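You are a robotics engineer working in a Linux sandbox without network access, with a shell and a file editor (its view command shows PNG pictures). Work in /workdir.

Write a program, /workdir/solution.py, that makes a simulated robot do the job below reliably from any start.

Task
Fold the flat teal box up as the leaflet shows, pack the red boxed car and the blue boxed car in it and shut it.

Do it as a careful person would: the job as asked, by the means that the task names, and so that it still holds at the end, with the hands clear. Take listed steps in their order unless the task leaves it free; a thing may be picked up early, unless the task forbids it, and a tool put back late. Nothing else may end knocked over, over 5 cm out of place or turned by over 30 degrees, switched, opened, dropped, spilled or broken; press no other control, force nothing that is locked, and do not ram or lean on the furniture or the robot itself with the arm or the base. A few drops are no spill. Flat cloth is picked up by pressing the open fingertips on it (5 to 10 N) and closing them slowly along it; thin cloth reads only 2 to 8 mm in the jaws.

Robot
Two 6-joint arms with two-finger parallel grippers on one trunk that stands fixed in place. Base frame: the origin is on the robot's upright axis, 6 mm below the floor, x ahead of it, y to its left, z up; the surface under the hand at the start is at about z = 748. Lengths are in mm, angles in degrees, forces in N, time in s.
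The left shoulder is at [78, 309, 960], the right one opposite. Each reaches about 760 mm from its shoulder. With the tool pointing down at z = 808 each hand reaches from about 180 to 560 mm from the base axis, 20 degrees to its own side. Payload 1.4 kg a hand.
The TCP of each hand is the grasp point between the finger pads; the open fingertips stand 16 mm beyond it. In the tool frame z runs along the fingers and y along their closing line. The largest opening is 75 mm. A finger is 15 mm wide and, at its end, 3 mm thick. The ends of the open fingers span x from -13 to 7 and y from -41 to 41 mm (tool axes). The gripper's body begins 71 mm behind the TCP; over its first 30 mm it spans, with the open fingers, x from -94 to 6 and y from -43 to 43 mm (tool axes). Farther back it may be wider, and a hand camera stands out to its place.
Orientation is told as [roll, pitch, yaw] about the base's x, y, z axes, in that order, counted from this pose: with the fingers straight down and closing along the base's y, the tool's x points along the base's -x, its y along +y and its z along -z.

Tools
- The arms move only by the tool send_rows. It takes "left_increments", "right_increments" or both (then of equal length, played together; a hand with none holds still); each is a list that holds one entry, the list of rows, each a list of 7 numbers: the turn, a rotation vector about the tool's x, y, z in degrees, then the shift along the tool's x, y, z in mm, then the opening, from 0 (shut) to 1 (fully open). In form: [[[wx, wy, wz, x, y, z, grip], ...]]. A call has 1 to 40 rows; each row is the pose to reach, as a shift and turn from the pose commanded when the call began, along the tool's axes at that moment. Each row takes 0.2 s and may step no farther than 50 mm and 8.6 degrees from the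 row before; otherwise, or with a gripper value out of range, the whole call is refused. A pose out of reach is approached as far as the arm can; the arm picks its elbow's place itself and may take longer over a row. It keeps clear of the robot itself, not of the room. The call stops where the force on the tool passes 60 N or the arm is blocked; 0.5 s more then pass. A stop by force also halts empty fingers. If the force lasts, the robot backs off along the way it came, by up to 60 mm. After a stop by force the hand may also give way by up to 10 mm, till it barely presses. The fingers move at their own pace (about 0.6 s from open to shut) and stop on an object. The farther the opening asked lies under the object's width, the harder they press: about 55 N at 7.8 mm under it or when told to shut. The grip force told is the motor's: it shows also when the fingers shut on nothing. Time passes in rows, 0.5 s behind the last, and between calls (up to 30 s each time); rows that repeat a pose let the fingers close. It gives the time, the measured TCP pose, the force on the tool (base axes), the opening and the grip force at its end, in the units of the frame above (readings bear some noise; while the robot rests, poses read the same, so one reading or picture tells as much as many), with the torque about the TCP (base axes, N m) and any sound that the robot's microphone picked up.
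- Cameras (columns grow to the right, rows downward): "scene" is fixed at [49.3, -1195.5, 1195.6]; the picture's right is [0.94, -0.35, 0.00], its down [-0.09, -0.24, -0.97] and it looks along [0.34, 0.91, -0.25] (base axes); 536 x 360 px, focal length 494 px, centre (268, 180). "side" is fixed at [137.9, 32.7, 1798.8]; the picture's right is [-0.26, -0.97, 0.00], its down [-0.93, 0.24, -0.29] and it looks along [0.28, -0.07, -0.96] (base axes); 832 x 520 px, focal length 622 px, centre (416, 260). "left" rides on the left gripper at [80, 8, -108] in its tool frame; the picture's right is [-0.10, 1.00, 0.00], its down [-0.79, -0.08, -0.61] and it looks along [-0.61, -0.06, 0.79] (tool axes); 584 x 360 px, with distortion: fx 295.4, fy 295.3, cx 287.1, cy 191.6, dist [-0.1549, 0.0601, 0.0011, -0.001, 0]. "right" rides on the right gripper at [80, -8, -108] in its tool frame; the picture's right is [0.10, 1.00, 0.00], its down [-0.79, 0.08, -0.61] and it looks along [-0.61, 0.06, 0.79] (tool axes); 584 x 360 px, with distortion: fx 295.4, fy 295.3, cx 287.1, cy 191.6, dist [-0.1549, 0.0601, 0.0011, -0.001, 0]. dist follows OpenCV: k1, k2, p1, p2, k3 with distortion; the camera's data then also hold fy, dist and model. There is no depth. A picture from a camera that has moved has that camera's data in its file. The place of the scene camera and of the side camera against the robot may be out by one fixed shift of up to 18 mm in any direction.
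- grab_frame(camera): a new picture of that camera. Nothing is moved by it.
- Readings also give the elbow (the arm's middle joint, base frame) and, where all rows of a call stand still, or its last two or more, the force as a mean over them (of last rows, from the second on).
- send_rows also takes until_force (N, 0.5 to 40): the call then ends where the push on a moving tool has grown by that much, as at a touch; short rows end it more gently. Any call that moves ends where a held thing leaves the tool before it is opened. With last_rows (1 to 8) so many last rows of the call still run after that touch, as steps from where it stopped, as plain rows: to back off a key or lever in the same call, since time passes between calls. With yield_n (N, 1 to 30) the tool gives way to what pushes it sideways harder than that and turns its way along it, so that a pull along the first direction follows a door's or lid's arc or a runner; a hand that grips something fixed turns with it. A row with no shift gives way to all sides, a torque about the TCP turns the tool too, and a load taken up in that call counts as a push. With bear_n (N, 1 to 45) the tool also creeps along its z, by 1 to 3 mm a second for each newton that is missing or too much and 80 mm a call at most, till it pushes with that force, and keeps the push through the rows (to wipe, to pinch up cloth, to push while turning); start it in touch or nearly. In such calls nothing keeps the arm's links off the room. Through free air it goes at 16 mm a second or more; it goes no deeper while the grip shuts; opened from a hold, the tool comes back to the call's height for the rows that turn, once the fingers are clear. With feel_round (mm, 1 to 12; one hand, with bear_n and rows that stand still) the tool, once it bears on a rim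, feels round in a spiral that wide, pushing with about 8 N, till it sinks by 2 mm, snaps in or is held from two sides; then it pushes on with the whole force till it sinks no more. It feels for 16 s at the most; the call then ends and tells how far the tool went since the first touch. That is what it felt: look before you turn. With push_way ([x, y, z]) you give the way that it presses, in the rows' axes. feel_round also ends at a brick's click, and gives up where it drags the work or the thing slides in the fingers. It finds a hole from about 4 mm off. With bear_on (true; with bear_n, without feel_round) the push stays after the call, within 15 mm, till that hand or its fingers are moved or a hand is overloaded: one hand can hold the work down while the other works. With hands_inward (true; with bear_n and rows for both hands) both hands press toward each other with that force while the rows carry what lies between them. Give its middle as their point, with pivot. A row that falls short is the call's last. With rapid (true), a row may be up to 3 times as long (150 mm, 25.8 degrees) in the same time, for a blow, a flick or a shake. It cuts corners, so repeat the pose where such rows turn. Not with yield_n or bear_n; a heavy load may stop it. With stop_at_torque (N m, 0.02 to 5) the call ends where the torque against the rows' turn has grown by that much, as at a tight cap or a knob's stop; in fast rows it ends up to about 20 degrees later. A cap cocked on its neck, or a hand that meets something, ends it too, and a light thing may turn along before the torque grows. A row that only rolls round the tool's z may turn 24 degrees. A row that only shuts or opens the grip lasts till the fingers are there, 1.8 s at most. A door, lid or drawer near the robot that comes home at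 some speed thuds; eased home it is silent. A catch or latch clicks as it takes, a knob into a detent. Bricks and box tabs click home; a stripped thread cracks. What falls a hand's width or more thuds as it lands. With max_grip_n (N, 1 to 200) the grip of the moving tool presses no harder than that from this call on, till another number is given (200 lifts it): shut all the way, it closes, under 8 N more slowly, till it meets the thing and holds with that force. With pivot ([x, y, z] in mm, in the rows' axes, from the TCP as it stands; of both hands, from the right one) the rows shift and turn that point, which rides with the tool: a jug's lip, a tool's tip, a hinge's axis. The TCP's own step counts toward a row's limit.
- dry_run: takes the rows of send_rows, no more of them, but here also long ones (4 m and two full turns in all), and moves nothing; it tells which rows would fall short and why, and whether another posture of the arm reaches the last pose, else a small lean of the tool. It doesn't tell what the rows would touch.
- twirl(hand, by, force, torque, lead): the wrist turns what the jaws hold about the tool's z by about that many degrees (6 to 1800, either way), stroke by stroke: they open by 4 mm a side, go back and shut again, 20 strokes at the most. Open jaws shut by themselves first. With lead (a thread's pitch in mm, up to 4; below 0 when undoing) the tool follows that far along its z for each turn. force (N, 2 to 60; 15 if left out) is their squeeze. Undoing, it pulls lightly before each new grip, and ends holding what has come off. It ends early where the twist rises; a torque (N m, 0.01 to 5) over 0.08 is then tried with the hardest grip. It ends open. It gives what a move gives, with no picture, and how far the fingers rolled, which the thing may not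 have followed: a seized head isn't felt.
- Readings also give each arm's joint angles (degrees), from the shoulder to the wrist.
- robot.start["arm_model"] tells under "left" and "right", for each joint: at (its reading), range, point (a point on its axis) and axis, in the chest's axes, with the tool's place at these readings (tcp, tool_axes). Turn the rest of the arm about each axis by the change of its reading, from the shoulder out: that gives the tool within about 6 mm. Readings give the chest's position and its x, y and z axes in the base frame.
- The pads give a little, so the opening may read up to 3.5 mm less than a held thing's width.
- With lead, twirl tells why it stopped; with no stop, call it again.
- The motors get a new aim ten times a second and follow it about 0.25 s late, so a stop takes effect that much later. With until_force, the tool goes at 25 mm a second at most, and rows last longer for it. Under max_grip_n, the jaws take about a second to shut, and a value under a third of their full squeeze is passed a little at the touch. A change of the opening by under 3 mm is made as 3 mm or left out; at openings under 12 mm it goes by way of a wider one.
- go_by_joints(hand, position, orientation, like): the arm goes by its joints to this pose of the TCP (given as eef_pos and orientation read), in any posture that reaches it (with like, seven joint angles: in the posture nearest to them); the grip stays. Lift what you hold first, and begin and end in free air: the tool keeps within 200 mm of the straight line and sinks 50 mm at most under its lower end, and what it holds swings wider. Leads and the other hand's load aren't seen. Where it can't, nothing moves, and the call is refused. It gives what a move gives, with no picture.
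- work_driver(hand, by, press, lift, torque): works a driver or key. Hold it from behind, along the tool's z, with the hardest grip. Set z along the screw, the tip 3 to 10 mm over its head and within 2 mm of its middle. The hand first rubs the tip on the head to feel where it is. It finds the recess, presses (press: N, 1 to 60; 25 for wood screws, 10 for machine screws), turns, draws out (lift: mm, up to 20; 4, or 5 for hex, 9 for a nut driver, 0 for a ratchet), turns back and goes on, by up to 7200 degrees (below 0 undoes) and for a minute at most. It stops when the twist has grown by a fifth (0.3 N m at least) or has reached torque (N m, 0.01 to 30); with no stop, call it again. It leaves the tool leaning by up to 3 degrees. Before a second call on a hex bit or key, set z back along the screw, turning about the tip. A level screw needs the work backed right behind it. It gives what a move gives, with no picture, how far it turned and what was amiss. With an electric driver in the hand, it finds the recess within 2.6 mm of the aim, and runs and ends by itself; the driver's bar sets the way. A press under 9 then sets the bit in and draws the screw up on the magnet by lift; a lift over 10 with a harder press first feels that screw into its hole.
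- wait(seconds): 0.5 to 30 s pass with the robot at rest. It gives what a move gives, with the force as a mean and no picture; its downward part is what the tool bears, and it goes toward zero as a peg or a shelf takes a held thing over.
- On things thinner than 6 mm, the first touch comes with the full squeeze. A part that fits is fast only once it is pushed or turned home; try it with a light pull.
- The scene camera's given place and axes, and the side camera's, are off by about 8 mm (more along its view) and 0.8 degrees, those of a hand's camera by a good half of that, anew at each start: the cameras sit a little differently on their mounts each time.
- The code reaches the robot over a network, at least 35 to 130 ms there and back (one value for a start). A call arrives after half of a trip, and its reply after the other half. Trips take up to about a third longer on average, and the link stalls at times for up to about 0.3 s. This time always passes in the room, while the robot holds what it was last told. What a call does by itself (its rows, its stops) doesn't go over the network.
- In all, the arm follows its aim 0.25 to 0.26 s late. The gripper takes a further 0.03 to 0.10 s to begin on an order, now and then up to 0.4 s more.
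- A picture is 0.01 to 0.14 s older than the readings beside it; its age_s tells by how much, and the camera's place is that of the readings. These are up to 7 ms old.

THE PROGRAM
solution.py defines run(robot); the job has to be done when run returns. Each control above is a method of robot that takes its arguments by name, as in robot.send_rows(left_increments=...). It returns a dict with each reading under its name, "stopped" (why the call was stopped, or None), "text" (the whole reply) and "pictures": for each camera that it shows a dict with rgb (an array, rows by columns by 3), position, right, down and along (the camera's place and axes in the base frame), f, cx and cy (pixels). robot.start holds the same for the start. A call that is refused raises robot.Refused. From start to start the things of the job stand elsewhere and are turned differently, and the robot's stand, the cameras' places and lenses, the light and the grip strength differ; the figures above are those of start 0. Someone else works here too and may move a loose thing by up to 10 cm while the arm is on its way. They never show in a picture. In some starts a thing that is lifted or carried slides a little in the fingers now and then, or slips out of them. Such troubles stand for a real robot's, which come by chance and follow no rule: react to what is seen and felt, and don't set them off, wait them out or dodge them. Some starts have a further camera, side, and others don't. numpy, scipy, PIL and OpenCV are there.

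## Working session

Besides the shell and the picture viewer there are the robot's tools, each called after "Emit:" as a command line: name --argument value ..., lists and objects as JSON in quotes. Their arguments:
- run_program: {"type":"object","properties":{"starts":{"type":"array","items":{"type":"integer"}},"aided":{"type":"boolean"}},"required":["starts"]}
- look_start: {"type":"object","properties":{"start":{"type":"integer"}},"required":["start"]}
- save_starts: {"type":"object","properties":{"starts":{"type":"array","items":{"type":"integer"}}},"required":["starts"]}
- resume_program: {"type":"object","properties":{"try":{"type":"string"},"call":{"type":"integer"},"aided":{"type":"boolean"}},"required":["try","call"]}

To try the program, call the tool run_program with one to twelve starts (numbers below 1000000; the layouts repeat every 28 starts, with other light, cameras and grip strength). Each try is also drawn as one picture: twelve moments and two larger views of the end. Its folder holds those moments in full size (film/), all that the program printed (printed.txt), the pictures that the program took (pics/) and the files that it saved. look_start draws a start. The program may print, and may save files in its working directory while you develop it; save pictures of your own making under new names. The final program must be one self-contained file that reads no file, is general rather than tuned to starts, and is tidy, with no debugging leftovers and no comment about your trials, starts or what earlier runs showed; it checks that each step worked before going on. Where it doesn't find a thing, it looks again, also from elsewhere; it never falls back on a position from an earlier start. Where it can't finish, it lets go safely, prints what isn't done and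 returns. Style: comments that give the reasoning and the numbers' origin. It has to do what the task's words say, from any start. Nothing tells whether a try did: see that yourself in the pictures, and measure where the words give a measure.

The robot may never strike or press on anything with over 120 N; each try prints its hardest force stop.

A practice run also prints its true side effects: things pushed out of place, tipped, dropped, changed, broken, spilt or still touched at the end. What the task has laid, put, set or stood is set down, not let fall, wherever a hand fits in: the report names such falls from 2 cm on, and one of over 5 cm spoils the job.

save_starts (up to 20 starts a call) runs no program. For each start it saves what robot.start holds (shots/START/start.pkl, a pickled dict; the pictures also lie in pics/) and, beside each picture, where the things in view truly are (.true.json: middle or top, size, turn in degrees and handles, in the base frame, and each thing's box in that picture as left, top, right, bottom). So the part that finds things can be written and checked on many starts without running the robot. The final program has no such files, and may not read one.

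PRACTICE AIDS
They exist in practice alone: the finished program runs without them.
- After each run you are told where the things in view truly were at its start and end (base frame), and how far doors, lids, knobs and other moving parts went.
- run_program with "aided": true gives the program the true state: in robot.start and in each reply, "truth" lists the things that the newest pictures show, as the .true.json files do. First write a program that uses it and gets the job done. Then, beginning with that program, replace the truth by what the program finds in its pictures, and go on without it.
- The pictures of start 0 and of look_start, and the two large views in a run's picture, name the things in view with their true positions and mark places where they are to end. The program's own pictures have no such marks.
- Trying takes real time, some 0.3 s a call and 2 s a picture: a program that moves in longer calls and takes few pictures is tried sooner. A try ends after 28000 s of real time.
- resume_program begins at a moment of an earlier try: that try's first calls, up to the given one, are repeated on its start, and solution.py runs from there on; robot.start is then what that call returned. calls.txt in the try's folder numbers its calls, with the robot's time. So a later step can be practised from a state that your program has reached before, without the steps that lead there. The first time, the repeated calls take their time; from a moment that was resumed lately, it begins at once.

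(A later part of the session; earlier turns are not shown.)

```bash
cd /workdir && sed -n 1080,1500p final.py
```

```text
# Places of the box (x, y, yaw) where both arms reach the creases of a stage.
FOR_SIDES, FOR_FRONT = (334, 0, 0), (398, 22, -49)
FOR_BACK, FOR_WING, FOR_LID = (325, 60, -66), (380, 60, -77), (332, 32, -66)
# Where the cars wait (x, y, the camera's heading), clear of the box in all of them.
WAITING = {'red': (492, 215, 180), 'blue': (250, -252, 270)}
CAR_GRIP = 3.4                              # N: a weak carton gives way at little more
OVER_WALL = 64                              # a car's underside while it crosses a wall of 45 mm
SIDE_WALLS = 'right wall', 'left wall'
FRONT_HOLD = vec(-65.5, 25, 20), tool(270, 15, 90)


def wall_hold(angle, name='right wall', along=35, lean=10, camera=180):
    """Fingertips low on a side wall that stands at `angle`."""
    point = Shape({name: angle}).spot(name, 14, along, CARD / 2)[0]
    return point, turn(PANELS[name].axis * (angle - 90)) @ tool(camera, lean)


def tipped(hold, edge, angle):
    """The hold when the tray is tipped about its floor's edge at u = `edge`."""
    R = turn(V * np.copysign(angle, edge))
    return U * edge + R @ (hold[0] - U * edge), R @ hold[1]


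def on_car(place, height, opening, camera, pitch=0, cant=0):
    """Pose with the fingertips at `height` on both sides of a car.  The pads
    widen away from the camera, so their middle lies 6 mm from the tips."""
    R = tool(camera, np.hypot(pitch, cant), camera + atan(cant, pitch))
    return Pose(place + Z * height + heading(camera) * 6 - TIP * R[:, 2], R, opening, np.zeros(6))


class Mover(Bench):
    def between(self, start, place, t):
        """The box's frame part of the way to a place.  It stays near the robot
        for as long as it can, since the leaflet stands close behind the lid."""
        x, y = place[:2] - start.origin[:2]
        return Frame(start.origin + vec(t * x - t * (1 - t) * abs(x), t * y, 0),
                     start.yaw + t * wrap(place[2] - start.yaw))

    @staticmethod
    def slide(arm, spot, way, R, gap):
        """Draw a thing along with the fingertips, which grip it just better than the table does."""
        press = -Z * 8
        arm.go(arm.at(spot + Z * 8, R, gap), step=15)
        arm.go(arm.at(spot, R, gap), arm.at(spot, R, gap, force=press),
               arm.at(spot + way, R, gap, force=press + 3 * way / max(norm(way), 10)), step=7, rest=1)
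        arm.go(arm.at(spot + way, R, gap), arm.at(spot + way + Z * 100, R, gap), rest=1)

    def drag(self, x, y):
        """Slide the flat blank toward a place."""
        shift = (x, y) - self.frame.origin[:2]
        way = np.r_[shift * 110 / max(110, norm(shift)), 0] @ self.frame.axes
        spot = (self.frame.from_base(self.on_table(385, 0).origin) - way / 2).clip(-60, 60) + Z * CARD
        arm = self.left if self.frame.to_base(spot + way / 2)[1] > 0 else self.right
        camera = 130 * arm.sign - self.frame.yaw
        R = tool(camera, 10, camera)
        self.hover(arm, spot + Z * 85, R)
        self.slide(arm, spot, way, R, OPEN)
        self.frame = Frame(self.frame.to_base(0.85 * way), self.frame.yaw)
        self.look(arm)
        self.park(arm)

    def pinch(self, arm, hold):
        """Take hold of a standing wall."""
        (point, R), thickness = hold, 8.8 if hold is FRONT_HOLD else 2.2        # as the jaws read them
        self.hover(arm, point - R[:, 2] * 70, R, 32)
        arm.go(arm.at(point, R, 32), step=12)
        expect(arm.tip()[2] < point[2] + 9, 'the fingers did not get down over the wall')
        arm.jaws(0, grip=48, rest=3)
        expect(abs(arm.width - thickness) < 1 + thickness / 4, 'the wall is not between the fingers')
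        self.holder = arm

    def carry(self, arm, hold, place):
        """Slide the box by the wall that is held."""
        start, poses = arm.frame, []
        for t in sweep(0, 1, 0.2):
            arm.frame = self.between(start, place, t)
            poses.append(arm.at(*hold))
        self.place, self.frame = place, self.on_table(*place)
        arm.go(*poses, step=8, swing=3, rest=2)

    def unpinch(self, arm, hold):
        point, R = hold
        arm.go(arm.at(point, R))
        arm.jaws(24)
        self.holder = None
        arm.go(arm.at(point - R[:, 2] * 65, R, 24), step=20)

    def let_go(self):
        """Ease off, set down a car that is held, and draw back along the fingers."""
        for arm in sorted(self.arms, key=lambda arm: arm is self.holder):
            p, R = arm.pose()
            here, height = Pose(p, R, arm.aim.opening, np.zeros(6)), p[2] - self.frame.origin[2]
            with suppress(Trouble):
                arm.travel(here)
                if arm is self.carrier and arm.holding:
                    arm.go(here._replace(p=p - Z * (height - TIP - 6)), step=7, rest=2)
            with suppress(Trouble):
                arm.jaws(min(OPEN, arm.width + 16) if arm.width > 1 else 0)
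                arm.go(arm.aim._replace(p=arm.aim.p - R[:, 2] * np.clip(170 - height, 0, 80)), step=15)
        self.holder = self.carrier = None
        for arm in self.arms:
            with suppress(Trouble):
                self.park(arm)
                self.link.resync(arm)

    def wall_holds(self, place):
        """Holds by which an arm gets the box to a place or part of the way, the best first."""
        walls = [name for name in SIDE_WALLS if self.angles[name] > 48]
        holds = [(arm, wall_hold(self.angles[name], name, along, lean, camera)) for lean, along, name, camera, arm in
                 product((0, 12, -12, 22, -22), (0, 35, -35), walls, (180, 0), self.arms)]
        if self.angles['front wall'] == 90:             # locked; later the lid stands between the side walls
            holds.insert(0, (self.left, FRONT_HOLD))
        for t, (arm, hold) in product((1, 0.75, 0.5, 0.25), holds):
            (point, R), poses = hold, []
            for part in (0, t / 2, t):
                arm.frame = self.between(self.frame, place, part)
                poses += [arm.at(point, R), arm.at(point - R[:, 2] * 70, R)]
            if arm.can_reach(*poses, elbow=40):
                yield arm, hold, (*arm.frame.origin[:2], arm.frame.yaw)

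    def hold_at(self, arm, hold, place):
        """Have the box at a place, held by a wall and pressed to the table."""
        if not self.holder:
            self.pinch(arm, hold)
        if not self.is_at(place):
            self.carry(arm, hold, place)
        self.place = place
        arm.go(arm.at(*hold, force=-Z * 6), rest=1)

    def bring(self, place, slack=1):
        """Move the box to a place by one of its side walls."""
        for _ in range(5):
            if self.is_at(place, slack):
                self.place = place
                return
            self.place = None
            self.park(*self.arms)
            arm, hold, goal = next(self.wall_holds(place), (None,) * 3)
            expect(arm, 'no wall is within reach')
            self.pinch(arm, hold)
            self.carry(arm, hold, goal)
            self.unpinch(arm, hold)
            arm.jaws(OPEN, rest=2)
            self.look(arm)
            self.park(arm)
        raise Trouble('the box does not get to its place')

    def grasp(self, arm, place, yaw):
        """The most upright grasp of a car, if any is within reach: camera, pitch, cant."""
        home = atan(*(arm.points[0] - place)[1::-1]) % 360
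        for lean in sorted(range(-32, 41, 8), key=abs):
            for camera in sorted((yaw % 360, (yaw + 180) % 360), key=lambda c: abs(c - home)):
                grasp = camera, lean * cos(home - camera), np.clip(lean * sin(home - camera), -14, 14)
                if arm.can_reach(on_car(place, 5, OPEN, *grasp), on_car(place, 70, OPEN, *grasp)):
                    return grasp

    def draw_out(self, arm, colour):
        """Slide a car out from under the robot's shelf by the far end of its top."""
        car = self.cars[colour]
        expect(car.place[0] < SHELF_EDGE[0] + 90, f'the {colour} car is out of reach')
        arm.frame, R = Frame(car.place, 0), tool(150 * arm.sign, 44)
        spot, way = heading(car.yaw) * cos(car.yaw) * 26 + vec(4, 0, CAR_HEIGHT), U * (275 - car.place[0])
        arm.travel(arm.at(spot + way + Z * 80, R))
        self.slide(arm, spot, way, R, 0)
        self.cars[colour] = car._replace(place=car.place + 0.85 * way)

    def pick_car(self, arm, colour):
        """Grip a car and raise it just off the table."""
        for _ in range(6):
            car = self.cars[colour]
            grasp = self.grasp(arm, car.place, car.yaw)
            if not grasp:
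                self.draw_out(arm, colour)
                continue
            arm.travel(on_car(car.place, 70, OPEN, *grasp), rest=2)
            arm.trim()
            views = [View(arm, self.link.picture(arm))]
            seen = self.cars[colour] = find_car(views, colour, car.place, 110)
            expect(seen.score > CAR_SCORE, f'the {colour} car is not where it was')
            if norm(seen.place - car.place) < 15 and abs(wrap(seen.yaw - car.yaw, 180)) < 12:
                break
        else:
            raise Trouble(f'the hand does not get over the {colour} car')
        self.cars[colour] = seen._replace(score=0)       # its place is in doubt until it is set down
        grasp = (grasp[0] + wrap(seen.yaw - grasp[0], 180),) + grasp[1:]
        arm.go(on_car(seen.place, 55, 66, *grasp), on_car(seen.place, 8, 66, *grasp), step=12, rest=1, grip=200)
        expect(norm(arm.pose()[0] - arm.aim.p) < 10, f'the fingers did not get down beside the {colour} car')
        arm.feel_shut(41 + 0.3 * abs(grasp[2]), CAR_GRIP)    # canted jaws meet it sooner
        self.carrier = arm
        arm.go(on_car(seen.place, 19, arm.aim.opening, *grasp), step=6)
        return grasp[:2]

    def carry_car(self, arm, colour, stops, pitch=0):
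        """Carry it by way of (place, height of its underside, camera) stops."""
        arm.go(*(on_car(place, 8 + height, arm.aim.opening, camera, pitch) for place, height, camera in stops),
               step=14, swing=6, rest=1)
        expect(arm.holding, f'the {colour} car has left the fingers')

    def set_car_down(self, arm, colour, place, camera, pitch=0):
        # Aiming low makes up for the arm's friction, so the car stands before it is let go.
        arm.go(on_car(place, 4, arm.aim.opening, camera, pitch), step=7, rest=2)
        expect(arm.pose()[0][2] < arm.aim.p[2] + 13, f'the {colour} car does not get down')
        opening = arm.width + 12
        arm.go(on_car(place, 7, arm.aim.opening, camera, pitch), on_car(place, 7, opening, camera, pitch))
        self.carrier = None
        arm.go(on_car(place, 75, opening, camera, pitch), step=15)
        self.cars[colour] = self.cars[colour]._replace(place=place, yaw=camera, score=1)

    def put_aside(self, colour):
        """Move a car to its waiting place, unless the blank still lies there."""
        x, y, camera = WAITING[colour]
        goal = self.on_table(x, y, camera)
        outline = self.frame.from_base(goal.to_base(np.c_[CAR_RIM[:, :2] * (105, 170), 0 * CAR_RIM[:, 0]]))
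        if any(panel.covers(outline).any() for panel in PANELS.values()):
            return
        self.seek_car(colour)
        if norm(self.cars[colour].place - goal.origin) < 10 and abs(wrap(self.cars[colour].yaw - camera, 180)) < 20:
            return
        arm = self.arm_for(colour)
        first, pitch = self.pick_car(arm, colour)
        start = self.cars[colour].place
        # The way bends toward the middle of the table, where nothing else stands.
        middle = (start + 2 * goal.origin) / 3 - V * arm.sign * min(30, 0.1 * norm(start - goal.origin))
        self.carry_car(arm, colour, [(middle, 11, camera), (goal.origin, 11, camera)], pitch)
        self.set_car_down(arm, colour, goal.origin, camera, pitch)
        self.park(arm)

    def is_packed(self, colour):
        car = self.cars[colour]
        return car.score > CAR_SCORE and PANELS['floor'].covers(self.frame.from_base(car.place) * 1.25)

    def pack(self, colour):
        """Set a car in its half of the tray.  It goes low as far as it can."""
        arm = self.arm_for(colour)
        self.seek_car(colour)
        if self.is_packed(colour):
            return
        first, pitch = self.pick_car(arm, colour)
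        goal = self.frame.to_base((2, 30 * arm.sign, CARD))
        if arm is self.left:
            beside, camera = self.frame.to_base((0, 125, 0)), (self.frame.yaw + 180) % 360
            before = camera
        else:                               # between the lid and the robot's body
            beside, camera, before = self.frame.to_base((100, -130, 0)), self.frame.yaw % 360, 264
        self.carry_car(arm, colour, [((self.cars[colour].place + beside) / 2, 11, (first + before) / 2),
                                     (beside, 11, before), (beside, OVER_WALL, before)], pitch)
        over = OVER_WALL + max(0, arm.aim.p[2] - arm.pose()[0][2])       # the loaded arm sags
        self.carry_car(arm, colour, [(beside, over, before), ((beside + goal) / 2, over, before),
                                     (goal, over - 4, camera), (goal, 15, camera)], pitch)
        self.set_car_down(arm, colour, goal, camera, pitch)
        arm.jaws(OPEN, rest=2)
        views = [self.look(arm)]
        self.cars[colour] = find_car(views, colour, goal, 40)
        expect(self.is_packed(colour), f'the {colour} car is not in the box')


# ------------------------------------------------------------------ folding

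# Strokes that fold an ear.  At each angle of the ear: the camera's heading, the
# lean and its heading, and the fingertips' place along and up the ear.
EAR_STROKES = {
    'right front ear': ((0, 270, 20, 270, 36, 23), (145, 270, 20, 270, 36, 23)),
    'left front ear': ((0, 265, 18, 135, 45, 15), (45, 262, 22, 135, 45, 15),
                       (110, 226, 8, 135, 45, 22), (140, 213, 8, 135, 45, 22)),
    'right back ear': ((0, 175, 22, -25, 38, 20), (168, 200, 22, 15, 38, 20)),
    'left back ear': ((0, 200, 22, -5, 38, 20), (168, 185, 22, -25, 38, 20)),
}
# N that pin the card while a panel is still flat, and once it is up.  Fingers
# grip card with about a third of their push, and lifting a flat panel takes 5 N.
PRESS = 46, 29
# Ways to bite a flat panel's edge: the shove toward the crease and the grip, as parts of
# the press.  Slippery fingers need a hard shove, a slippery table a light one.
BITES = (0.13, 0.45), (0.28, 0.58), (0.02, 0.58), (0.2, 0.5), (0.07, 0.44)
STROKES = 20                                # on slippery card the bite holds only now and then
ROLL = ('front wall', 'wall top', 'inner wall')
ROLL_LINE = 25                              # v of the hand that rolls the front
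# Angles of the wall's top, of the inner wall and of the hand, as the front is pushed over and then drawn down.
BENDS = (7, 5, 28), (19, 11, 36), (32, 13, 36), (45, 15, 36), (60, 16, 30), (74, 17, 22)
DRAWS = (50, 15, 48), (62, 16, 38), (74, 17, 27), (82, 25, 15), (82, 42, 8), (82, 61, -4)


def rolling_tool(pitch):
    """Jaws across the front wall, the wrist leaning by `pitch` away from the tray."""
    return turn(V * -pitch) @ tool(270, np.interp(pitch, (20, 36), (15, 8)), 90)


def on_inner_wall(angles, reach=32):
    return Shape(dict(zip(ROLL, angles))).spot('inner wall', reach, ROLL_LINE, -1.2)


class Folder(Mover):
    bites = BITES
    curled = False                          # whether the front's top crease has been bent

    def hold_down(self, arm, u, v):
        """Press the floor to the table with shut fingers."""
        R, spot = tool(180, 22, 90 * arm.sign), vec(u, v, CARD)
        self.hover(arm, spot + Z * 72, R, 0)
        arm.go(arm.at(spot + Z * 7, R), step=15)
        arm.go(arm.at(spot, R), arm.at(spot, R, force=-Z * 18), step=5)

    def lift_off(self, arm):
        eased = arm.aim._replace(wrench=np.zeros(6))
        arm.go(eased, eased._replace(p=eased.p + Z * 80), step=20)

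    def stance(self, name, leans):
        """The most upright way for a hand to straddle a side wall's crease, if any.
        It may lean toward its camera only: the other way the fingertips don't bite."""
        panel, arms = PANELS[name], self.arms if name == 'right wall' else self.arms[::-1]
        for lean, along, camera, arm in product(leans, (0, -20, 20, -40, 40), (180, 0), arms):
            arm.frame, R = self.frame, tool(camera, lean, camera)
            spot = panel.out * (panel.hinge - 25) + U * along + Z * CARD
            if arm.can_reach(arm.at(spot + panel.out * 25 + Z * 68, R), elbow=46, *(
                    arm.at(spot, turn(panel.axis * tilt) @ R, 65, -panel.out, -Z * force)
                    for tilt, force in ((-4, 0), (0, PRESS[0]), (12, PRESS[0]), (38, PRESS[1])))):
                return arm, name, along, R

    def crease(self, arm, name, along, R, peak, enough, tilt=38):
        """One stroke that folds up a panel beside one that lies on the table.
        Returns True instead if the panel already stands high enough."""
        panel = PANELS[name]
        hinge = panel.out * panel.hinge + abs(panel.axis) * along + Z * CARD
        tried, before = name in self.unsure, self.frame.to_base(hinge)
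        self.hover(arm, hinge + Z * 68, R)
        if self.angles[name] > enough:
            return True
        if tried and self.angles[name] < 5:
            self.change_bite(norm(self.frame.to_base(hinge) - before) > 7)
        self.straddle(arm, name, hinge, R, peak, np.interp(self.angles[name], (25, 45), (tilt, 26)))
        return False

    def change_bite(self, slid):
        """Go on to the next way to bite.  If the box slid, leave out shoves as hard as the last."""
        last, *others = self.bites
        self.bites = [bite for bite in others + [last] if not slid or bite[0] < max(last[0], 0.1)]

    def raise_side_wall(self, name):
        busy = None
        for _ in range(STROKES):
            stance = self.stance(name, (0, 10, 20))
            expect(stance, f'the {name} is out of reach')
            if stance[0] is not busy:
                busy = stance[0]
                self.park(self.other(busy))
            if self.crease(*stance, 135, 58):
                return self.park(busy)
        raise Trouble(f'the {name} does not stay up')

    def straddle(self, arm, name, hinge, R, peak, tilt):
        """One finger stands on the card inside the crease; the other bites the
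        panel's edge and lifts it as the hand tilts.  Once the panel is steep
        enough, shutting the jaws bends it over."""
        panel, start = PANELS[name], self.angles[name]
        inside = min(panel.length + 7, 70 - panel.length * cos(start))
        level = -2.7                        # at this tilt the outer finger is down on the table
        hard, light = np.interp(start, (6, 24), PRESS), PRESS[1]
        inward, grip = self.bites[0] if start < 15 else BITES[0]

        def rise(a):
            """The panel's angle to the line between the fingertips."""
            return np.degrees(np.arcsin(min(0.97, sin(start) + inside / panel.length * sin(a - level))))

        def span(a):
            return inside * cos(a) + panel.length * cos(rise(a)) + CARD / 2 * sin(rise(a))

        def pose(a, gap, force=0, bite=0, shove=0, height=0):
            return arm.at(hinge - panel.out * inside + Z * height, turn(panel.axis * a) @ R, gap,
                          -panel.out, -(Z + panel.out * shove) * force, max(gap - bite, 0))

        def lifting(a):
            # A tilted wrist gives way so far that the full press would count as blocked.
            return pose(a, span(a) - 1, np.interp(a, (9, 30), (hard, light)), 11,
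                        np.interp(rise(a), (25, 45), (inward, 0)))

        wide, near = min(OPEN, span(level) + 12), span(level)
        arm.go(pose(level - 1, wide, height=13), step=15, rest=1)
        arm.trim()
        # A shove lets the table's friction take over part of the bite from the inner finger.
        arm.go(pose(level - 1, wide), pose(level - 1, wide, 4), pose(level, wide, hard, 0, inward / 2),
               pose(level, near, hard, 13, inward / 2), step=6, rest=4, grip=grip * hard)
        self.worked(name, tilt + rise(tilt))
        arm.go(pose(level, near, hard, 13, inward), *map(lifting, sweep(level, 20, 3.3)))
        arm.go(*map(lifting, sweep(20, tilt, 3.3)), rest=1, grip=0.46 * light)
        if rise(tilt) > 60:
            # The outer finger pushes on the panel's edge at first, later with its tip on the face.
            gap = min(inside * cos(tilt) + panel.length * cos(peak - tilt) + CARD / 2 if peak < tilt + 90 else OPEN,
                      (inside * sin(peak) + CARD / 2) / sin(peak - tilt))
            self.worked(name, peak)
            arm.go(*(pose(tilt, g, light, 4) for g in sweep(arm.width, gap, 4)), rest=2, grip=18)
        wide = np.clip(arm.width + 18, 58, OPEN)
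        arm.go(*(pose(tilt, arm.width + t * (wide - arm.width), light * (1 - t)) for t in sweep(0, 1, 0.13)),
               pose(tilt - 12, wide, height=22), pose(tilt - 20, wide, height=50), step=15)

    def overbend_left_wall(self):
        """No hand is free for the left wall while the front is rolled, so it
        has to stand upright by itself: press it nearly flat."""
        arm, peak = self.left, 160

        def push(angle, share=1, down=0):
            point, normal = Shape({'left wall': angle}).spot('left wall', 34, 0, -1.5)
            # Past 133 degrees the ears scrape on their neighbours.
            force = normal * np.interp(angle, (65, 133, 140, 150, 160), (0, 4.5, 9, 15, 16)) * share - Z * down
            return point, tool(180, np.interp(angle, (30, 120, 170), (45, 28, 15)), 90), 0, None, force

        for _ in range(3):
            first = min(45, self.angles['left wall'] - 20)
            point, R = push(first)[:2]
            self.hover(arm, point + Z * 65, R, 0)
            if self.angles['left wall'] > 80:
                return
            self.hold_down(self.right, 0, -25)
            arm.go(*(arm.at(*push(angle)) for angle in np.r_[first, sweep(first, peak, 5.1)]), step=12, rest=1)
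            for down in range(2, 13, 2):
                if arm.tip()[2] < 17.5:
                    break
                arm.go(arm.at(*push(peak, 1, down)), rest=1)
            self.worked('left wall', peak)
            for name in ('left front ear', 'left back ear'):
                self.angles[name] = -35
                self.loose[name] = self.unsure[name] = (-60, 5)
```

```bash
cd /workdir && sed -n 1500,1880p final.py
```

```text
                self.loose[name] = self.unsure[name] = (-60, 5)
            point, R = push(60)[:2]
            arm.go(*(arm.at(*push(angle, 0.5)) for angle in range(peak, 59, -8)), arm.at(point + Z * 65, R), step=12)
            self.lift_off(self.right)
        raise Trouble('the left wall does not stay upright')

    def fold_ear(self, arm, name, enough, helper=None):
        """Push an ear round with the side of the shut fingers."""
        side, stroke = name.split()[0], np.array(EAR_STROKES[name])
        wall, sign, peak = side + ' wall', 1 if side == 'left' else -1, stroke[-1, 0]

        def push(angle, share=1, clear=0):
            camera, lean, toward, reach, height = (np.interp(angle, stroke[:, 0], row) for row in stroke.T[1:])
            R = tool(camera, lean, toward)
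            point, normal = Shape({wall: self.angles[wall], name: angle}).touch(
                name, reach, sign * (PANELS[wall].hinge + height), R)
            return point - normal * clear, R, 0, None, normal * share * (0.7 + max(angle, 0) / 140)

        for _ in range(4):
            point, R = push(min(self.angles[name], 70), 0, 9)[:2]
            self.hover(arm, point + Z * 55, R, 0)
            if self.angles[name] > enough:
                return
            if helper:
                self.hold_down(helper, 25, 15)
            first = self.angles[name]
            point, R = push(first, 0, 9)[:2]
            arm.go(arm.at(point + Z * 45, R), arm.at(point, R), step=12)
            self.worked(name, peak)
            arm.go(*(arm.at(*push(angle)) for angle in sweep(first, peak, 8)), rest=2)
            free = self.angles[name] - 18
            point, R = push(free)[:2]
            arm.go(*(arm.at(*push(angle, 0)) for angle in sweep(peak, free, 10)), arm.at(point + Z * 55, R), step=15)
            if helper:
                self.lift_off(helper)
                self.park(helper)
            peak = min(peak + 6, 174)
        raise Trouble(f'the {name} does not stay folded')

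    def raise_front_wall(self):
        """Tip the tray, get a finger under the front and lift it.  The right
        hand keeps its wall leaning out until the front wall has the ears."""
        left, right = self.arms
        self.hover(left, vec(-178, ROLL_LINE, 65), rolling_tool(25), 0)
        right.go(right.at(*wall_hold(80)), right.at(*tipped(wall_hold(80), 69, 15)), step=6, swing=3, rest=1)
        left.go(*(left.at((u, ROLL_LINE, z), rolling_tool(pitch))
                  for u, z, pitch in ((-170, 35, 30), (-162, 17, 36), (-139, 16, 36))), step=10, rest=1)
        right.go(right.at(*wall_hold(80), force=-Z * 2), step=4, swing=2, rest=1)
        self.worked('front wall', 85)
        poses, top, inner = [], self.angles['wall top'], self.angles['inner wall']
        for angle, pitch in ((25, 36), (45, 34), (70, 28)):
            point, normal = on_inner_wall((angle, top + 3, inner + 2), 25)
            poses.append(left.at(point, rolling_tool(pitch), force=normal * 2))
        left.go(*poses, step=6, rest=1)
        right.go(right.at(*wall_hold(94), force=-Z * 5), swing=3, rest=1)
        self.angles.update({'right wall': 92, 'wall top': top + 6, 'inner wall': inner + 6,
                            'left front ear': 84, 'right front ear': 88})
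        # The right wrist yields to its wall's spring, which shifts the box by this much.
        left.frame = Frame(left.frame.to_base((5, 3, 0)), left.frame.yaw - 2)
        self.frame = self.on_table(*left.frame.origin[:2], left.frame.yaw)

    def gather_front_wall(self):
        """Push up a front that was curled before and has sunk back."""
        left, right = self.arms
        self.hover(left, vec(-165, ROLL_LINE, 90), rolling_tool(25), 50)
        left.go(*(left.at((u, ROLL_LINE, 26), rolling_tool(pitch), 50, -U, U * push)
                  for u, pitch, push in ((-170, 30, 0), (-130, 42, 0), (-88, 48, 1))), step=7, rest=1)
        right.go(right.at(*wall_hold(94), force=-Z * 5), swing=3, rest=1)

    def bend_wall_top(self):
        """Push the upright front over, along an arc about its top crease.
        Returns the force that this takes."""
        left, right = self.arms
        holds, force = [(right, right.aim)], 2.5
        for top, inner, pitch in BENDS:
            point = on_inner_wall((90, top, inner))[0]
            way = on_inner_wall((90, top - 8, inner))[1]    # the card trails, and the finger must not slide down it
            force = left.shove(point, way, rolling_tool(pitch), force, 10, 46, U, holds)
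            expect(force > 1 and norm((left.tip(U) - point)[::2]) < 13, 'the front wall does not bend over')
            self.worked('wall top', top)
            self.curled = top > 50
        return force

    def roll_inner_wall(self):
        """Bend the top over, then take both walls between the fingers and
        draw the inner one down."""
        arm = self.left
        if self.curled:
            self.gather_front_wall()
            force, draws = 2, DRAWS
        else:
            self.raise_front_wall()
            force, draws = self.bend_wall_top(), DRAWS[3:]
        self.worked('inner wall', 122)
        # With the rear finger held against the front wall, the other cannot slide off.
        for top, inner, pitch in draws:
            point, normal = on_inner_wall((90, top, inner))
            gap = (point[0] + 70.5) / cos(pitch) - 1
            arm.go(arm.at(point, rolling_tool(pitch), gap, U, normal * force + U * 3 - Z * 2 * (top > 80)),
                   step=5, rest=1)
        # The tabs are longer than the wall is high and wedge against the floor.
        # Rocking the hand back while it squeezes lifts the inner wall over that.
        for _ in range(4):
            arm.go(arm.at((gap / 2 - 71, ROLL_LINE, 21), rolling_tool(-10), gap, force=-Z * 4), swing=3, rest=1)
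            arm.go(*(arm.at((-65, ROLL_LINE, 21), rolling_tool(pitch), force=U * 2 - Z * 4) for pitch in (-10, 4, 0)),
                   step=4, swing=2, rest=2)
            gap = arm.width + 5
            if arm.width < 10:
                break
        expect(6 < arm.width < 11, 'the inner wall does not lie against the front wall')

    def lock_tabs(self):
        """With the tabs over their slots, a press on the wall's top drives them
        in.  The sloping backs of the fingers lie across it, so they can't miss."""
        left, right = self.arms
        self.unpinch(right, wall_hold(92))
        right.frame = self.frame
        R, spot, way = tool(180, 35, -16), vec(-77, -55, 43), U * 0.1 - Z
        right.go(right.at(spot + (20, -10, 30), R), right.at(spot + Z * 16, R), rest=2)
        right.go(right.at(spot, R), right.at(spot, R, force=way * 6), step=6, rest=1)
        right.go(right.at(spot, R, force=way * 22), rest=1)
        # The pinch holds the inner wall up.  Pinched anew, it drags the tabs into the slots.
        for opening in (12.5, 0, 12.5, 0):
            left.jaws(opening, rest=2)
        left.go(left.at((-65, ROLL_LINE, 21), rolling_tool(0)))
        left.jaws(24, rest=1)
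        right.go(right.at(spot + Z * 2, R), right.at(spot + Z * 16, R), right.at(spot + (25, -10, 45), R))
        left.go(left.at(FRONT_HOLD[0] - FRONT_HOLD[1][:, 2] * 65, FRONT_HOLD[1], 24), step=20)
        self.park(left)
        for v in (-10, 25, -35):
            R, spot = tool(180, 44), vec(-77, v, 43)
            right.go(right.at(spot + Z * 35, R), right.at(spot + Z * 14, R), rest=1)
            right.go(right.at(spot, R), right.at(spot, R, force=-Z * 28), step=6, rest=2)
            right.go(right.at(spot, R), right.at(spot + Z * 16, R), right.at(spot + (25, 0, 45), R))
            if self.link.clicks > 1:
                break
        right.go(right.at((130, -130, 130), tool(240, 10, 0), OPEN))
        expect(self.link.clicks > 1, 'the tabs did not click home')
        for name in ROLL + SIDE_WALLS + ('left front ear', 'right front ear'):
            self.angles[name] = 90
            self.loose.pop(name, None)
            self.unsure.pop(name, None)


# ------------------------------------------------------------------ the lid

def on_lid(back, lid, reach):
    return Shape({'back wall': back, 'lid': lid}).spot('lid', reach, 0, -2.2)


def on_flap(lid, flap):
    return Shape({'back wall': 90, 'lid': lid, 'flap': flap}).spot('flap', 19, 0, -2.2)[0]


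LID_TOOL, FLAP_TOOL = tool(270, 33, 0), tool(270, 22, 130)
STOP_TOOL = tool(330, 38, 152)              # against the front wall, leaning clear of the flap's arc
BACK_FACE = 71.5                            # u of a fingertip against the upright back wall
CREASE_MOMENT = 120                         # N mm that bend a long crease


class Job(Folder):
    def push_lid(self, back, lid, reach, lean, share=1.0, gap=0, extra=NOTHING):
        point, normal = on_lid(back, lid, reach)
        return self.right.at(point, tool(270, lean, 0), gap, -U if gap else None,
                             normal * share * CREASE_MOMENT / reach + extra)

    def raise_back_wall(self):
        """Tip the tray, get a finger under the lid and push it up.  The back
        wall sinks again to about 35 degrees, which leaves the tray open."""
        left, right = self.arms
        self.hover(right, vec(262, 0, 75), tool(270, 20, 0), 0)
        left.go(left.at(*tipped(FRONT_HOLD, -70.5, 14)), swing=3, rest=1)
        right.go(right.at((255, 0, 25), tool(270, 36, 0)), right.at((215, 0, 15), tool(270, 42, 0)), step=10, rest=1)
        left.go(left.at(*FRONT_HOLD, force=-Z * 6), swing=3, rest=1)
        self.worked('back wall', 76)
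        right.go(*(self.push_lid(back, 8, reach, lean, 0.8)
                   for back, reach, lean in ((25, 105, 42), (45, 95, 42), (70, 85, 32), (92, 75, 20))), step=10, rest=2)
        right.go(*(self.push_lid(back, 0, reach, lean, 0)
                   for back, reach, lean in ((80, 85, 28), (60, 105, 38), (36, 125, 38), (34, 155, 22))),
                 right.at((270, -20, 160), tool(270, 15, 0)), step=15)

    def stand_lid_up(self):
        """Raise the back wall by the lid.  Returns how far from the lid's crease the finger ends."""
        right, back = self.right, min(self.angles['back wall'], 38)
        self.worked('back wall', 90)
        if self.angles['lid'] > 20:
            # A lid that was bent before is pushed low, or its wings would come down on the back ears.
            right.go(*(right.at((u, 0, z), LID_TOOL, 55, -U, -U * push) for u, z, push in
                       ((175, 95, 0), (125, 56, 0), (85, 56, 1), (55, 56, 2.2), (32, 68, 1.5))), step=8, rest=1)
            return 52
        right.go(self.push_lid(back - 7, 0, 150, 30, 0, 40), self.push_lid(back - 6, 0, 115, 40, 0, 40), step=15)
        right.go(self.push_lid(65, 0, 112, 34, 1, 72), self.push_lid(91, 8, 105, 25, 1, 72), step=8, rest=1)
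        for down in (3, 4.5, 6, 7.5, 9):    # N that slide the finger down the lid
            right.go(self.push_lid(91, 10, 52, 28, 1, 72, -Z * down), step=8, rest=1)
            reach = norm((right.tip(-U) - on_lid(90, 0, 0)[0])[::2])
            if reach < 57:
                break
        right.go(*(self.push_lid(91, lid, reach, 33, 1, 72, -Z * 1.5 * (lid < 35)) for lid in range(20, 63, 7)), step=8)
        return reach

    def lower_lid(self):
        """Push the lid close to its crease, so that this bends and not the back
        wall's.  The left fingers keep the box from sliding away."""
        left, right = self.arms
        self.hover(left, vec(-100, 0, 80), FLAP_TOOL, 0)
        self.hover(right, vec(280, -30, 170), tool(270, 15, 0), 72)
        left.go(*(left.at((u, 0, z), STOP_TOOL) for u, z in ((-90, 55), (-87, 23), (-76, 23))), step=10)
        reach = self.stand_lid_up()
        self.worked('lid', 68)
        point, normal = on_lid(90, 68, reach)
        extra = normal * (right.shove(point, normal, LID_TOOL, 2.2, 6, 72, -U) - 2.2)
        expect(abs((point - right.tip(-U)) @ normal) < 6, 'the lid does not come down as it should')
        # The other finger goes behind the back wall and takes up the push on the flap.
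        gap = (BACK_FACE - point[0]) / cos(33) - 1
        right.go(self.push_lid(90, 68, reach, 33, 1, gap, extra), rest=2)
        left.go(left.at((-98, 0, 32), STOP_TOOL), left.at((-104, 0, 80), FLAP_TOOL), step=15, rest=2)
        return reach, gap, extra

    def tuck_flap(self, reach, gap, extra):
        """Hold the flap past square while both hands lower it behind the front wall."""
        left, right = self.arms
        self.angles.update({'back wall': 90, 'lid': 64})
        self.unsure = {'lid': (45, 80)}
        self.look(left)
        start, first, force = self.angles['back wall'] + self.angles['lid'] - 90, self.angles['flap'], 4
        left.go(left.at(on_flap(start, first - 25), FLAP_TOOL), step=15, rest=1)
        self.worked('lid', 85)
        # The lid's and the flap's angle, and the shares of their pushes.
        for lid, flap, down, share in ((start, first, 1, 0), (start, first + 15, 0.65, 0.8), (start, 108, 0.55, 1),
                                       (max(start, 66), 108, 0.6, 1), (73, 106, 0.9, 1), (79, 103, 1.3, 1),
                                       (85, 103, 1.9, 0.9)):
            guide = min(lid, 79)            # the left finger stops over the front wall
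            push = force * share * vec(sin(guide), 0, -cos(guide)) - Z * (70 < lid < 80)
            counter = extra - U * force * share * 0.6
            self.link.move({left: [left.at(on_flap(guide, flap), FLAP_TOOL, force=push)],
                            right: [self.push_lid(90, lid + 68 - start, reach, 33, down, gap, counter)]},
                           step=4, rest=2)
            if flap > 100:                  # the distance between the hands tells the flap's angle
                lag = on_flap(guide, flap)[0] - left.tip()[0] + right.tip(U)[0] - BACK_FACE
                force = np.clip(force + lag / 5, 2, 10)
        self.link.move({left: [left.at(on_flap(79, 103) - U * 8, FLAP_TOOL)],
                        right: [self.push_lid(90, 88, reach, 33, 1.65, gap, extra)]}, step=4, rest=1)
        left.go(left.at((-100, 0, 70), FLAP_TOOL))

    def shut(self):
        right, reach = self.right, 52
        if self.angles['lid'] < 75:
            reach, gap, extra = self.lower_lid()
            self.tuck_flap(reach, gap, extra)
        else:                               # the flap is in, but not all the way
            self.hover(right, vec(70, 0, 130), tool(270, 20, 0), 70)
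            right.go(self.push_lid(90, 60, reach, 25, 0, 70), step=10)
        right.go(*(self.push_lid(90, 91, reach, 25, share, 70) for share in (1.8, 2.4)), step=4, rest=2)
        right.go(self.push_lid(90, 91, reach, 25, 0, 70), self.push_lid(90, 40, reach, 25, 0, 70),
                 right.at((150, 0, 170), tool(270, 20, 0), OPEN), step=8)
        self.park(*self.arms)
        self.check_shut()

    def check_shut(self):
        """After time to spring open, the lid still hides the cars and lies level."""
        self.link.wait(5)
        views = [self.view_from(self.left, (*self.frame.origin[:2], 115, 10, 115, 300))]
        self.park(self.left)
        expect(all(find_car(views, colour, self.frame.origin, 50).score < CAR_SCORE for colour in self.cars),
               'the lid has sprung open')
        self.angles.update({'back wall': 88, 'lid': 93, 'flap': 86})
        self.loose, self.unsure = {}, {}
        view = self.hover(self.right, vec(-25, -35, 105), tool(270, 18, 270))
        self.park(self.right)
        # Seen from the side, a lid that stands proud shows above the far wall.
        above = self.right.frame.to_base(np.linspace((-55, 72, 52.5), (-30, 72, 52.5), 12))
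        expect(view.lookup(view.teal, view.pixels(above)).mean() < 0, 'the lid is not all the way down')

    def lay_out(self):
        for colour in WAITING:
            self.put_aside(colour)
        # A side wall is the handle by which the box is moved, so one is raised where the blank lies.
        for _ in range(5):
            walls = [name for name in SIDE_WALLS if self.stance(name, (0, 10))]
            if max(map(self.angles.get, SIDE_WALLS)) > 48:
                break
            if walls:
                self.raise_side_wall(max(walls, key=self.angles.get))
            else:
                self.drag(360, 0)
        self.bring(FOR_SIDES)
        for colour in WAITING:
            self.put_aside(colour)

    def fold_sides(self):
        for name in SIDE_WALLS:
            self.bring(FOR_SIDES)
            if self.angles[name] < 55:
                self.raise_side_wall(name)
        self.bring(FOR_SIDES)
        self.overbend_left_wall()

    def fold_first_ear(self):
        self.fold_ear(self.right, 'right front ear', 62, helper=self.left)

    def fold_front(self):
        left, right = self.arms
        self.hover(right, vec(40, -100, 90), wall_hold(75)[1])
        start = self.angles['right wall']
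        self.hold_at(right, wall_hold(start), FOR_FRONT)
        right.go(*(right.at(*wall_hold(angle), force=-Z * 8) for angle in sweep(start, 82, 8)), swing=4, rest=2)
        self.angles['right wall'] = 82
        if self.angles['front wall'] < 25:
            self.fold_ear(left, 'left front ear', 60)
        self.roll_inner_wall()
        self.lock_tabs()

    def fold_back_ears(self):
        self.hold_at(self.left, FRONT_HOLD, FOR_BACK)
        self.fold_ear(self.right, 'right back ear', 84)
        self.fold_ear(self.right, 'left back ear', 84)

    def fold_wings(self):
        for name, place, R, along, peak, enough, tilt in (('right wing', FOR_WING, tool(0), 190, 174, 88, 29),
                                                          ('left wing', FOR_BACK, tool(0), 190, 174, 88, 38),
                                                          ('flap', FOR_BACK, tool(270), 0, 122, 54, 38)):
            if self.angles[name] > enough and name not in self.unsure:
                continue
            self.hold_at(self.left, FRONT_HOLD, place)
            expect(any(self.crease(self.right, name, along, R, peak, enough, tilt) for _ in range(STROKES)),
                   f'the {name} does not stay up')

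    def fold_back_wall(self):
        if self.angles['back wall'] < 28:
            self.hold_at(self.left, FRONT_HOLD, FOR_BACK)
            self.raise_back_wall()
            self.carry(self.left, FRONT_HOLD, FOR_LID)
            self.unpinch(self.left, FRONT_HOLD)
        self.hover(self.left, vec(-60, 25, 95), tool(200, 10, 135))
        expect(self.angles['back wall'] > 28, 'the back wall does not stay up')

    def pack_red(self):
        self.pack('red')
        self.park(self.left)

    def pack_blue(self):
        right = self.right
        self.park(right)
        self.pack('blue')
        right.go(right.at((30, -31, 170), tool(-20, 8, 0), OPEN), right.at((200, -31, 185), tool(270), OPEN))

    def attempt(self, step):
        """Do a step.  After any trouble let go, see how things stand, and take it up again."""
        for count in range(ATTEMPTS):
            try:
                if count and self.cars:
                    self.find_box()
                    if self.place:
                        self.bring(self.place, 1.8)
                step(self)
                return True
            except Trouble as trouble:
                print(trouble)
                self.let_go()
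        return False


ATTEMPTS = 8
STEPS = (('find the box and the cars', Job.survey), ('lay out the work', Job.lay_out),
         ('fold the side walls', Job.fold_sides), ('fold the front ears', Job.fold_first_ear),
         ('roll and lock the front wall', Job.fold_front), ('fold the back ears', Job.fold_back_ears),
         ("fold the lid's wings and flap", Job.fold_wings), ('fold the back wall', Job.fold_back_wall),
         ('pack the red car', Job.pack_red), ('pack the blue car', Job.pack_blue), ('shut the box', Job.shut))


def run(robot):
    job = Job(robot)
    for k, (_, step) in enumerate(STEPS):
        if not job.attempt(step):
            print('Not done:', ', '.join(what for what, _ in STEPS[k:]))
            return
    print('The box is folded, packed and shut.')
```

```bash
cd /workdir && cp final.py solution.py && python -c "import solution" && cat w_all.py && cat ov.sh d.sh gr.sh
```

```text
import sys; sys.path.insert(0,'/workdir')
import box,traceback,glob
from box import *
from devh import *
box.ATTEMPTS=5; box.print=lambda *a:0
def run(robot):
    k0=0
    if robot.start['t']>1:
        f=[f for f in sorted(glob.glob('/workdir/runs/*/state_*.pkl')) if f[14:17]>='073']
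        key=[*robot.start['left_eef_pos'],*robot.start['right_eef_pos']]
        f=min(f[::-1],key=lambda f:round(norm(np.concatenate([a.reading[0] for a in pickle.load(open(f,'rb'))[0].arms])-key),2))
        job=DEV.restore(robot,f); k0=int(f[f.rindex('_')+1:-4]); DEV.say('FROM',f)
    else: job=Job(Counted(robot))
    DEV.dump('start.pkl',load(f[:f.rindex('/')]+'/start.pkl')[0] if k0 else {k:v for k,v in robot.start.items() if k!='pictures'})
    for k in range(k0,len(STEPS)):
        if k>k0: DEV.save(job,k)
        if not job.attempt(STEPS[k][1]): print('FAILED',k); return
    DEV.say('DONE')
#!/bin/bash
for r in $(ls -d runs/$1_start* | sort -t t -k3 -n); do echo "== ${r#runs/} $(tail -1 $r/dev.txt | cut -c1-40) $(tail -2 $r/printed.txt | tr '\n' ' ' | cut -c1-150) misses $(grep -c ' bites ' $r/dev.txt)"; grep -E "TROUBLE|NOTE" $r/dev.txt | grep -v "heard: click, click'\]\|NOTE.*held thing" | sed -E 's/ [0-9]+s TROUBLE//; s/; the commanded pose is now the measured//' | cut -c1-${2:-150} | head -${3:-6}; done
#!/bin/bash
# d.sh RUN_START FROM TO : log lines by call number
awk -v a=$2 -v b=$3 '$1>=a && $1<=b' runs/${1/_/_start}/dev.txt | sed -E 's/WT90\S+ //; s/IW90\S+//; s/\[ +/[/g; s/ +\]/]/g; s/ +/ /g; s/ [0-9]+s / /' | cut -c1-${4:-150}
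for d in runs/$1_*; do echo -n "${d#runs/}: "; grep -E " nip |gripped|crack|set (red|blue)|TROUBLE.*(car|feel_shut)" $d/dev.txt | python3 -c "
import sys,re
for l in sys.stdin:
    if 'crack' in l: print('CRACK',end=' '); continue
    if 'TROUBLE' in l: print('TROUBLE@'+l.split()[0],end=' '); continue
    if ' nip ' in l:
        o,w,f=l.split()[3:]
        if float(f)>0.25: print(f'({o} {w} {f})',end='')
        continue
    m=re.search(r'gripped \w+ \[([^]]*)\] \[[^]]*\] (\S+) (\S+)',l)
    if m: c=abs(float(m[1].split()[-1])); print('c%d'%c if c else '',end='')
    else:
        m=re.search(r'\] (\S+) (g\S+)',l); print('>%s%s |'%(m[1],m[2]),end=' ')
"; echo; done
```

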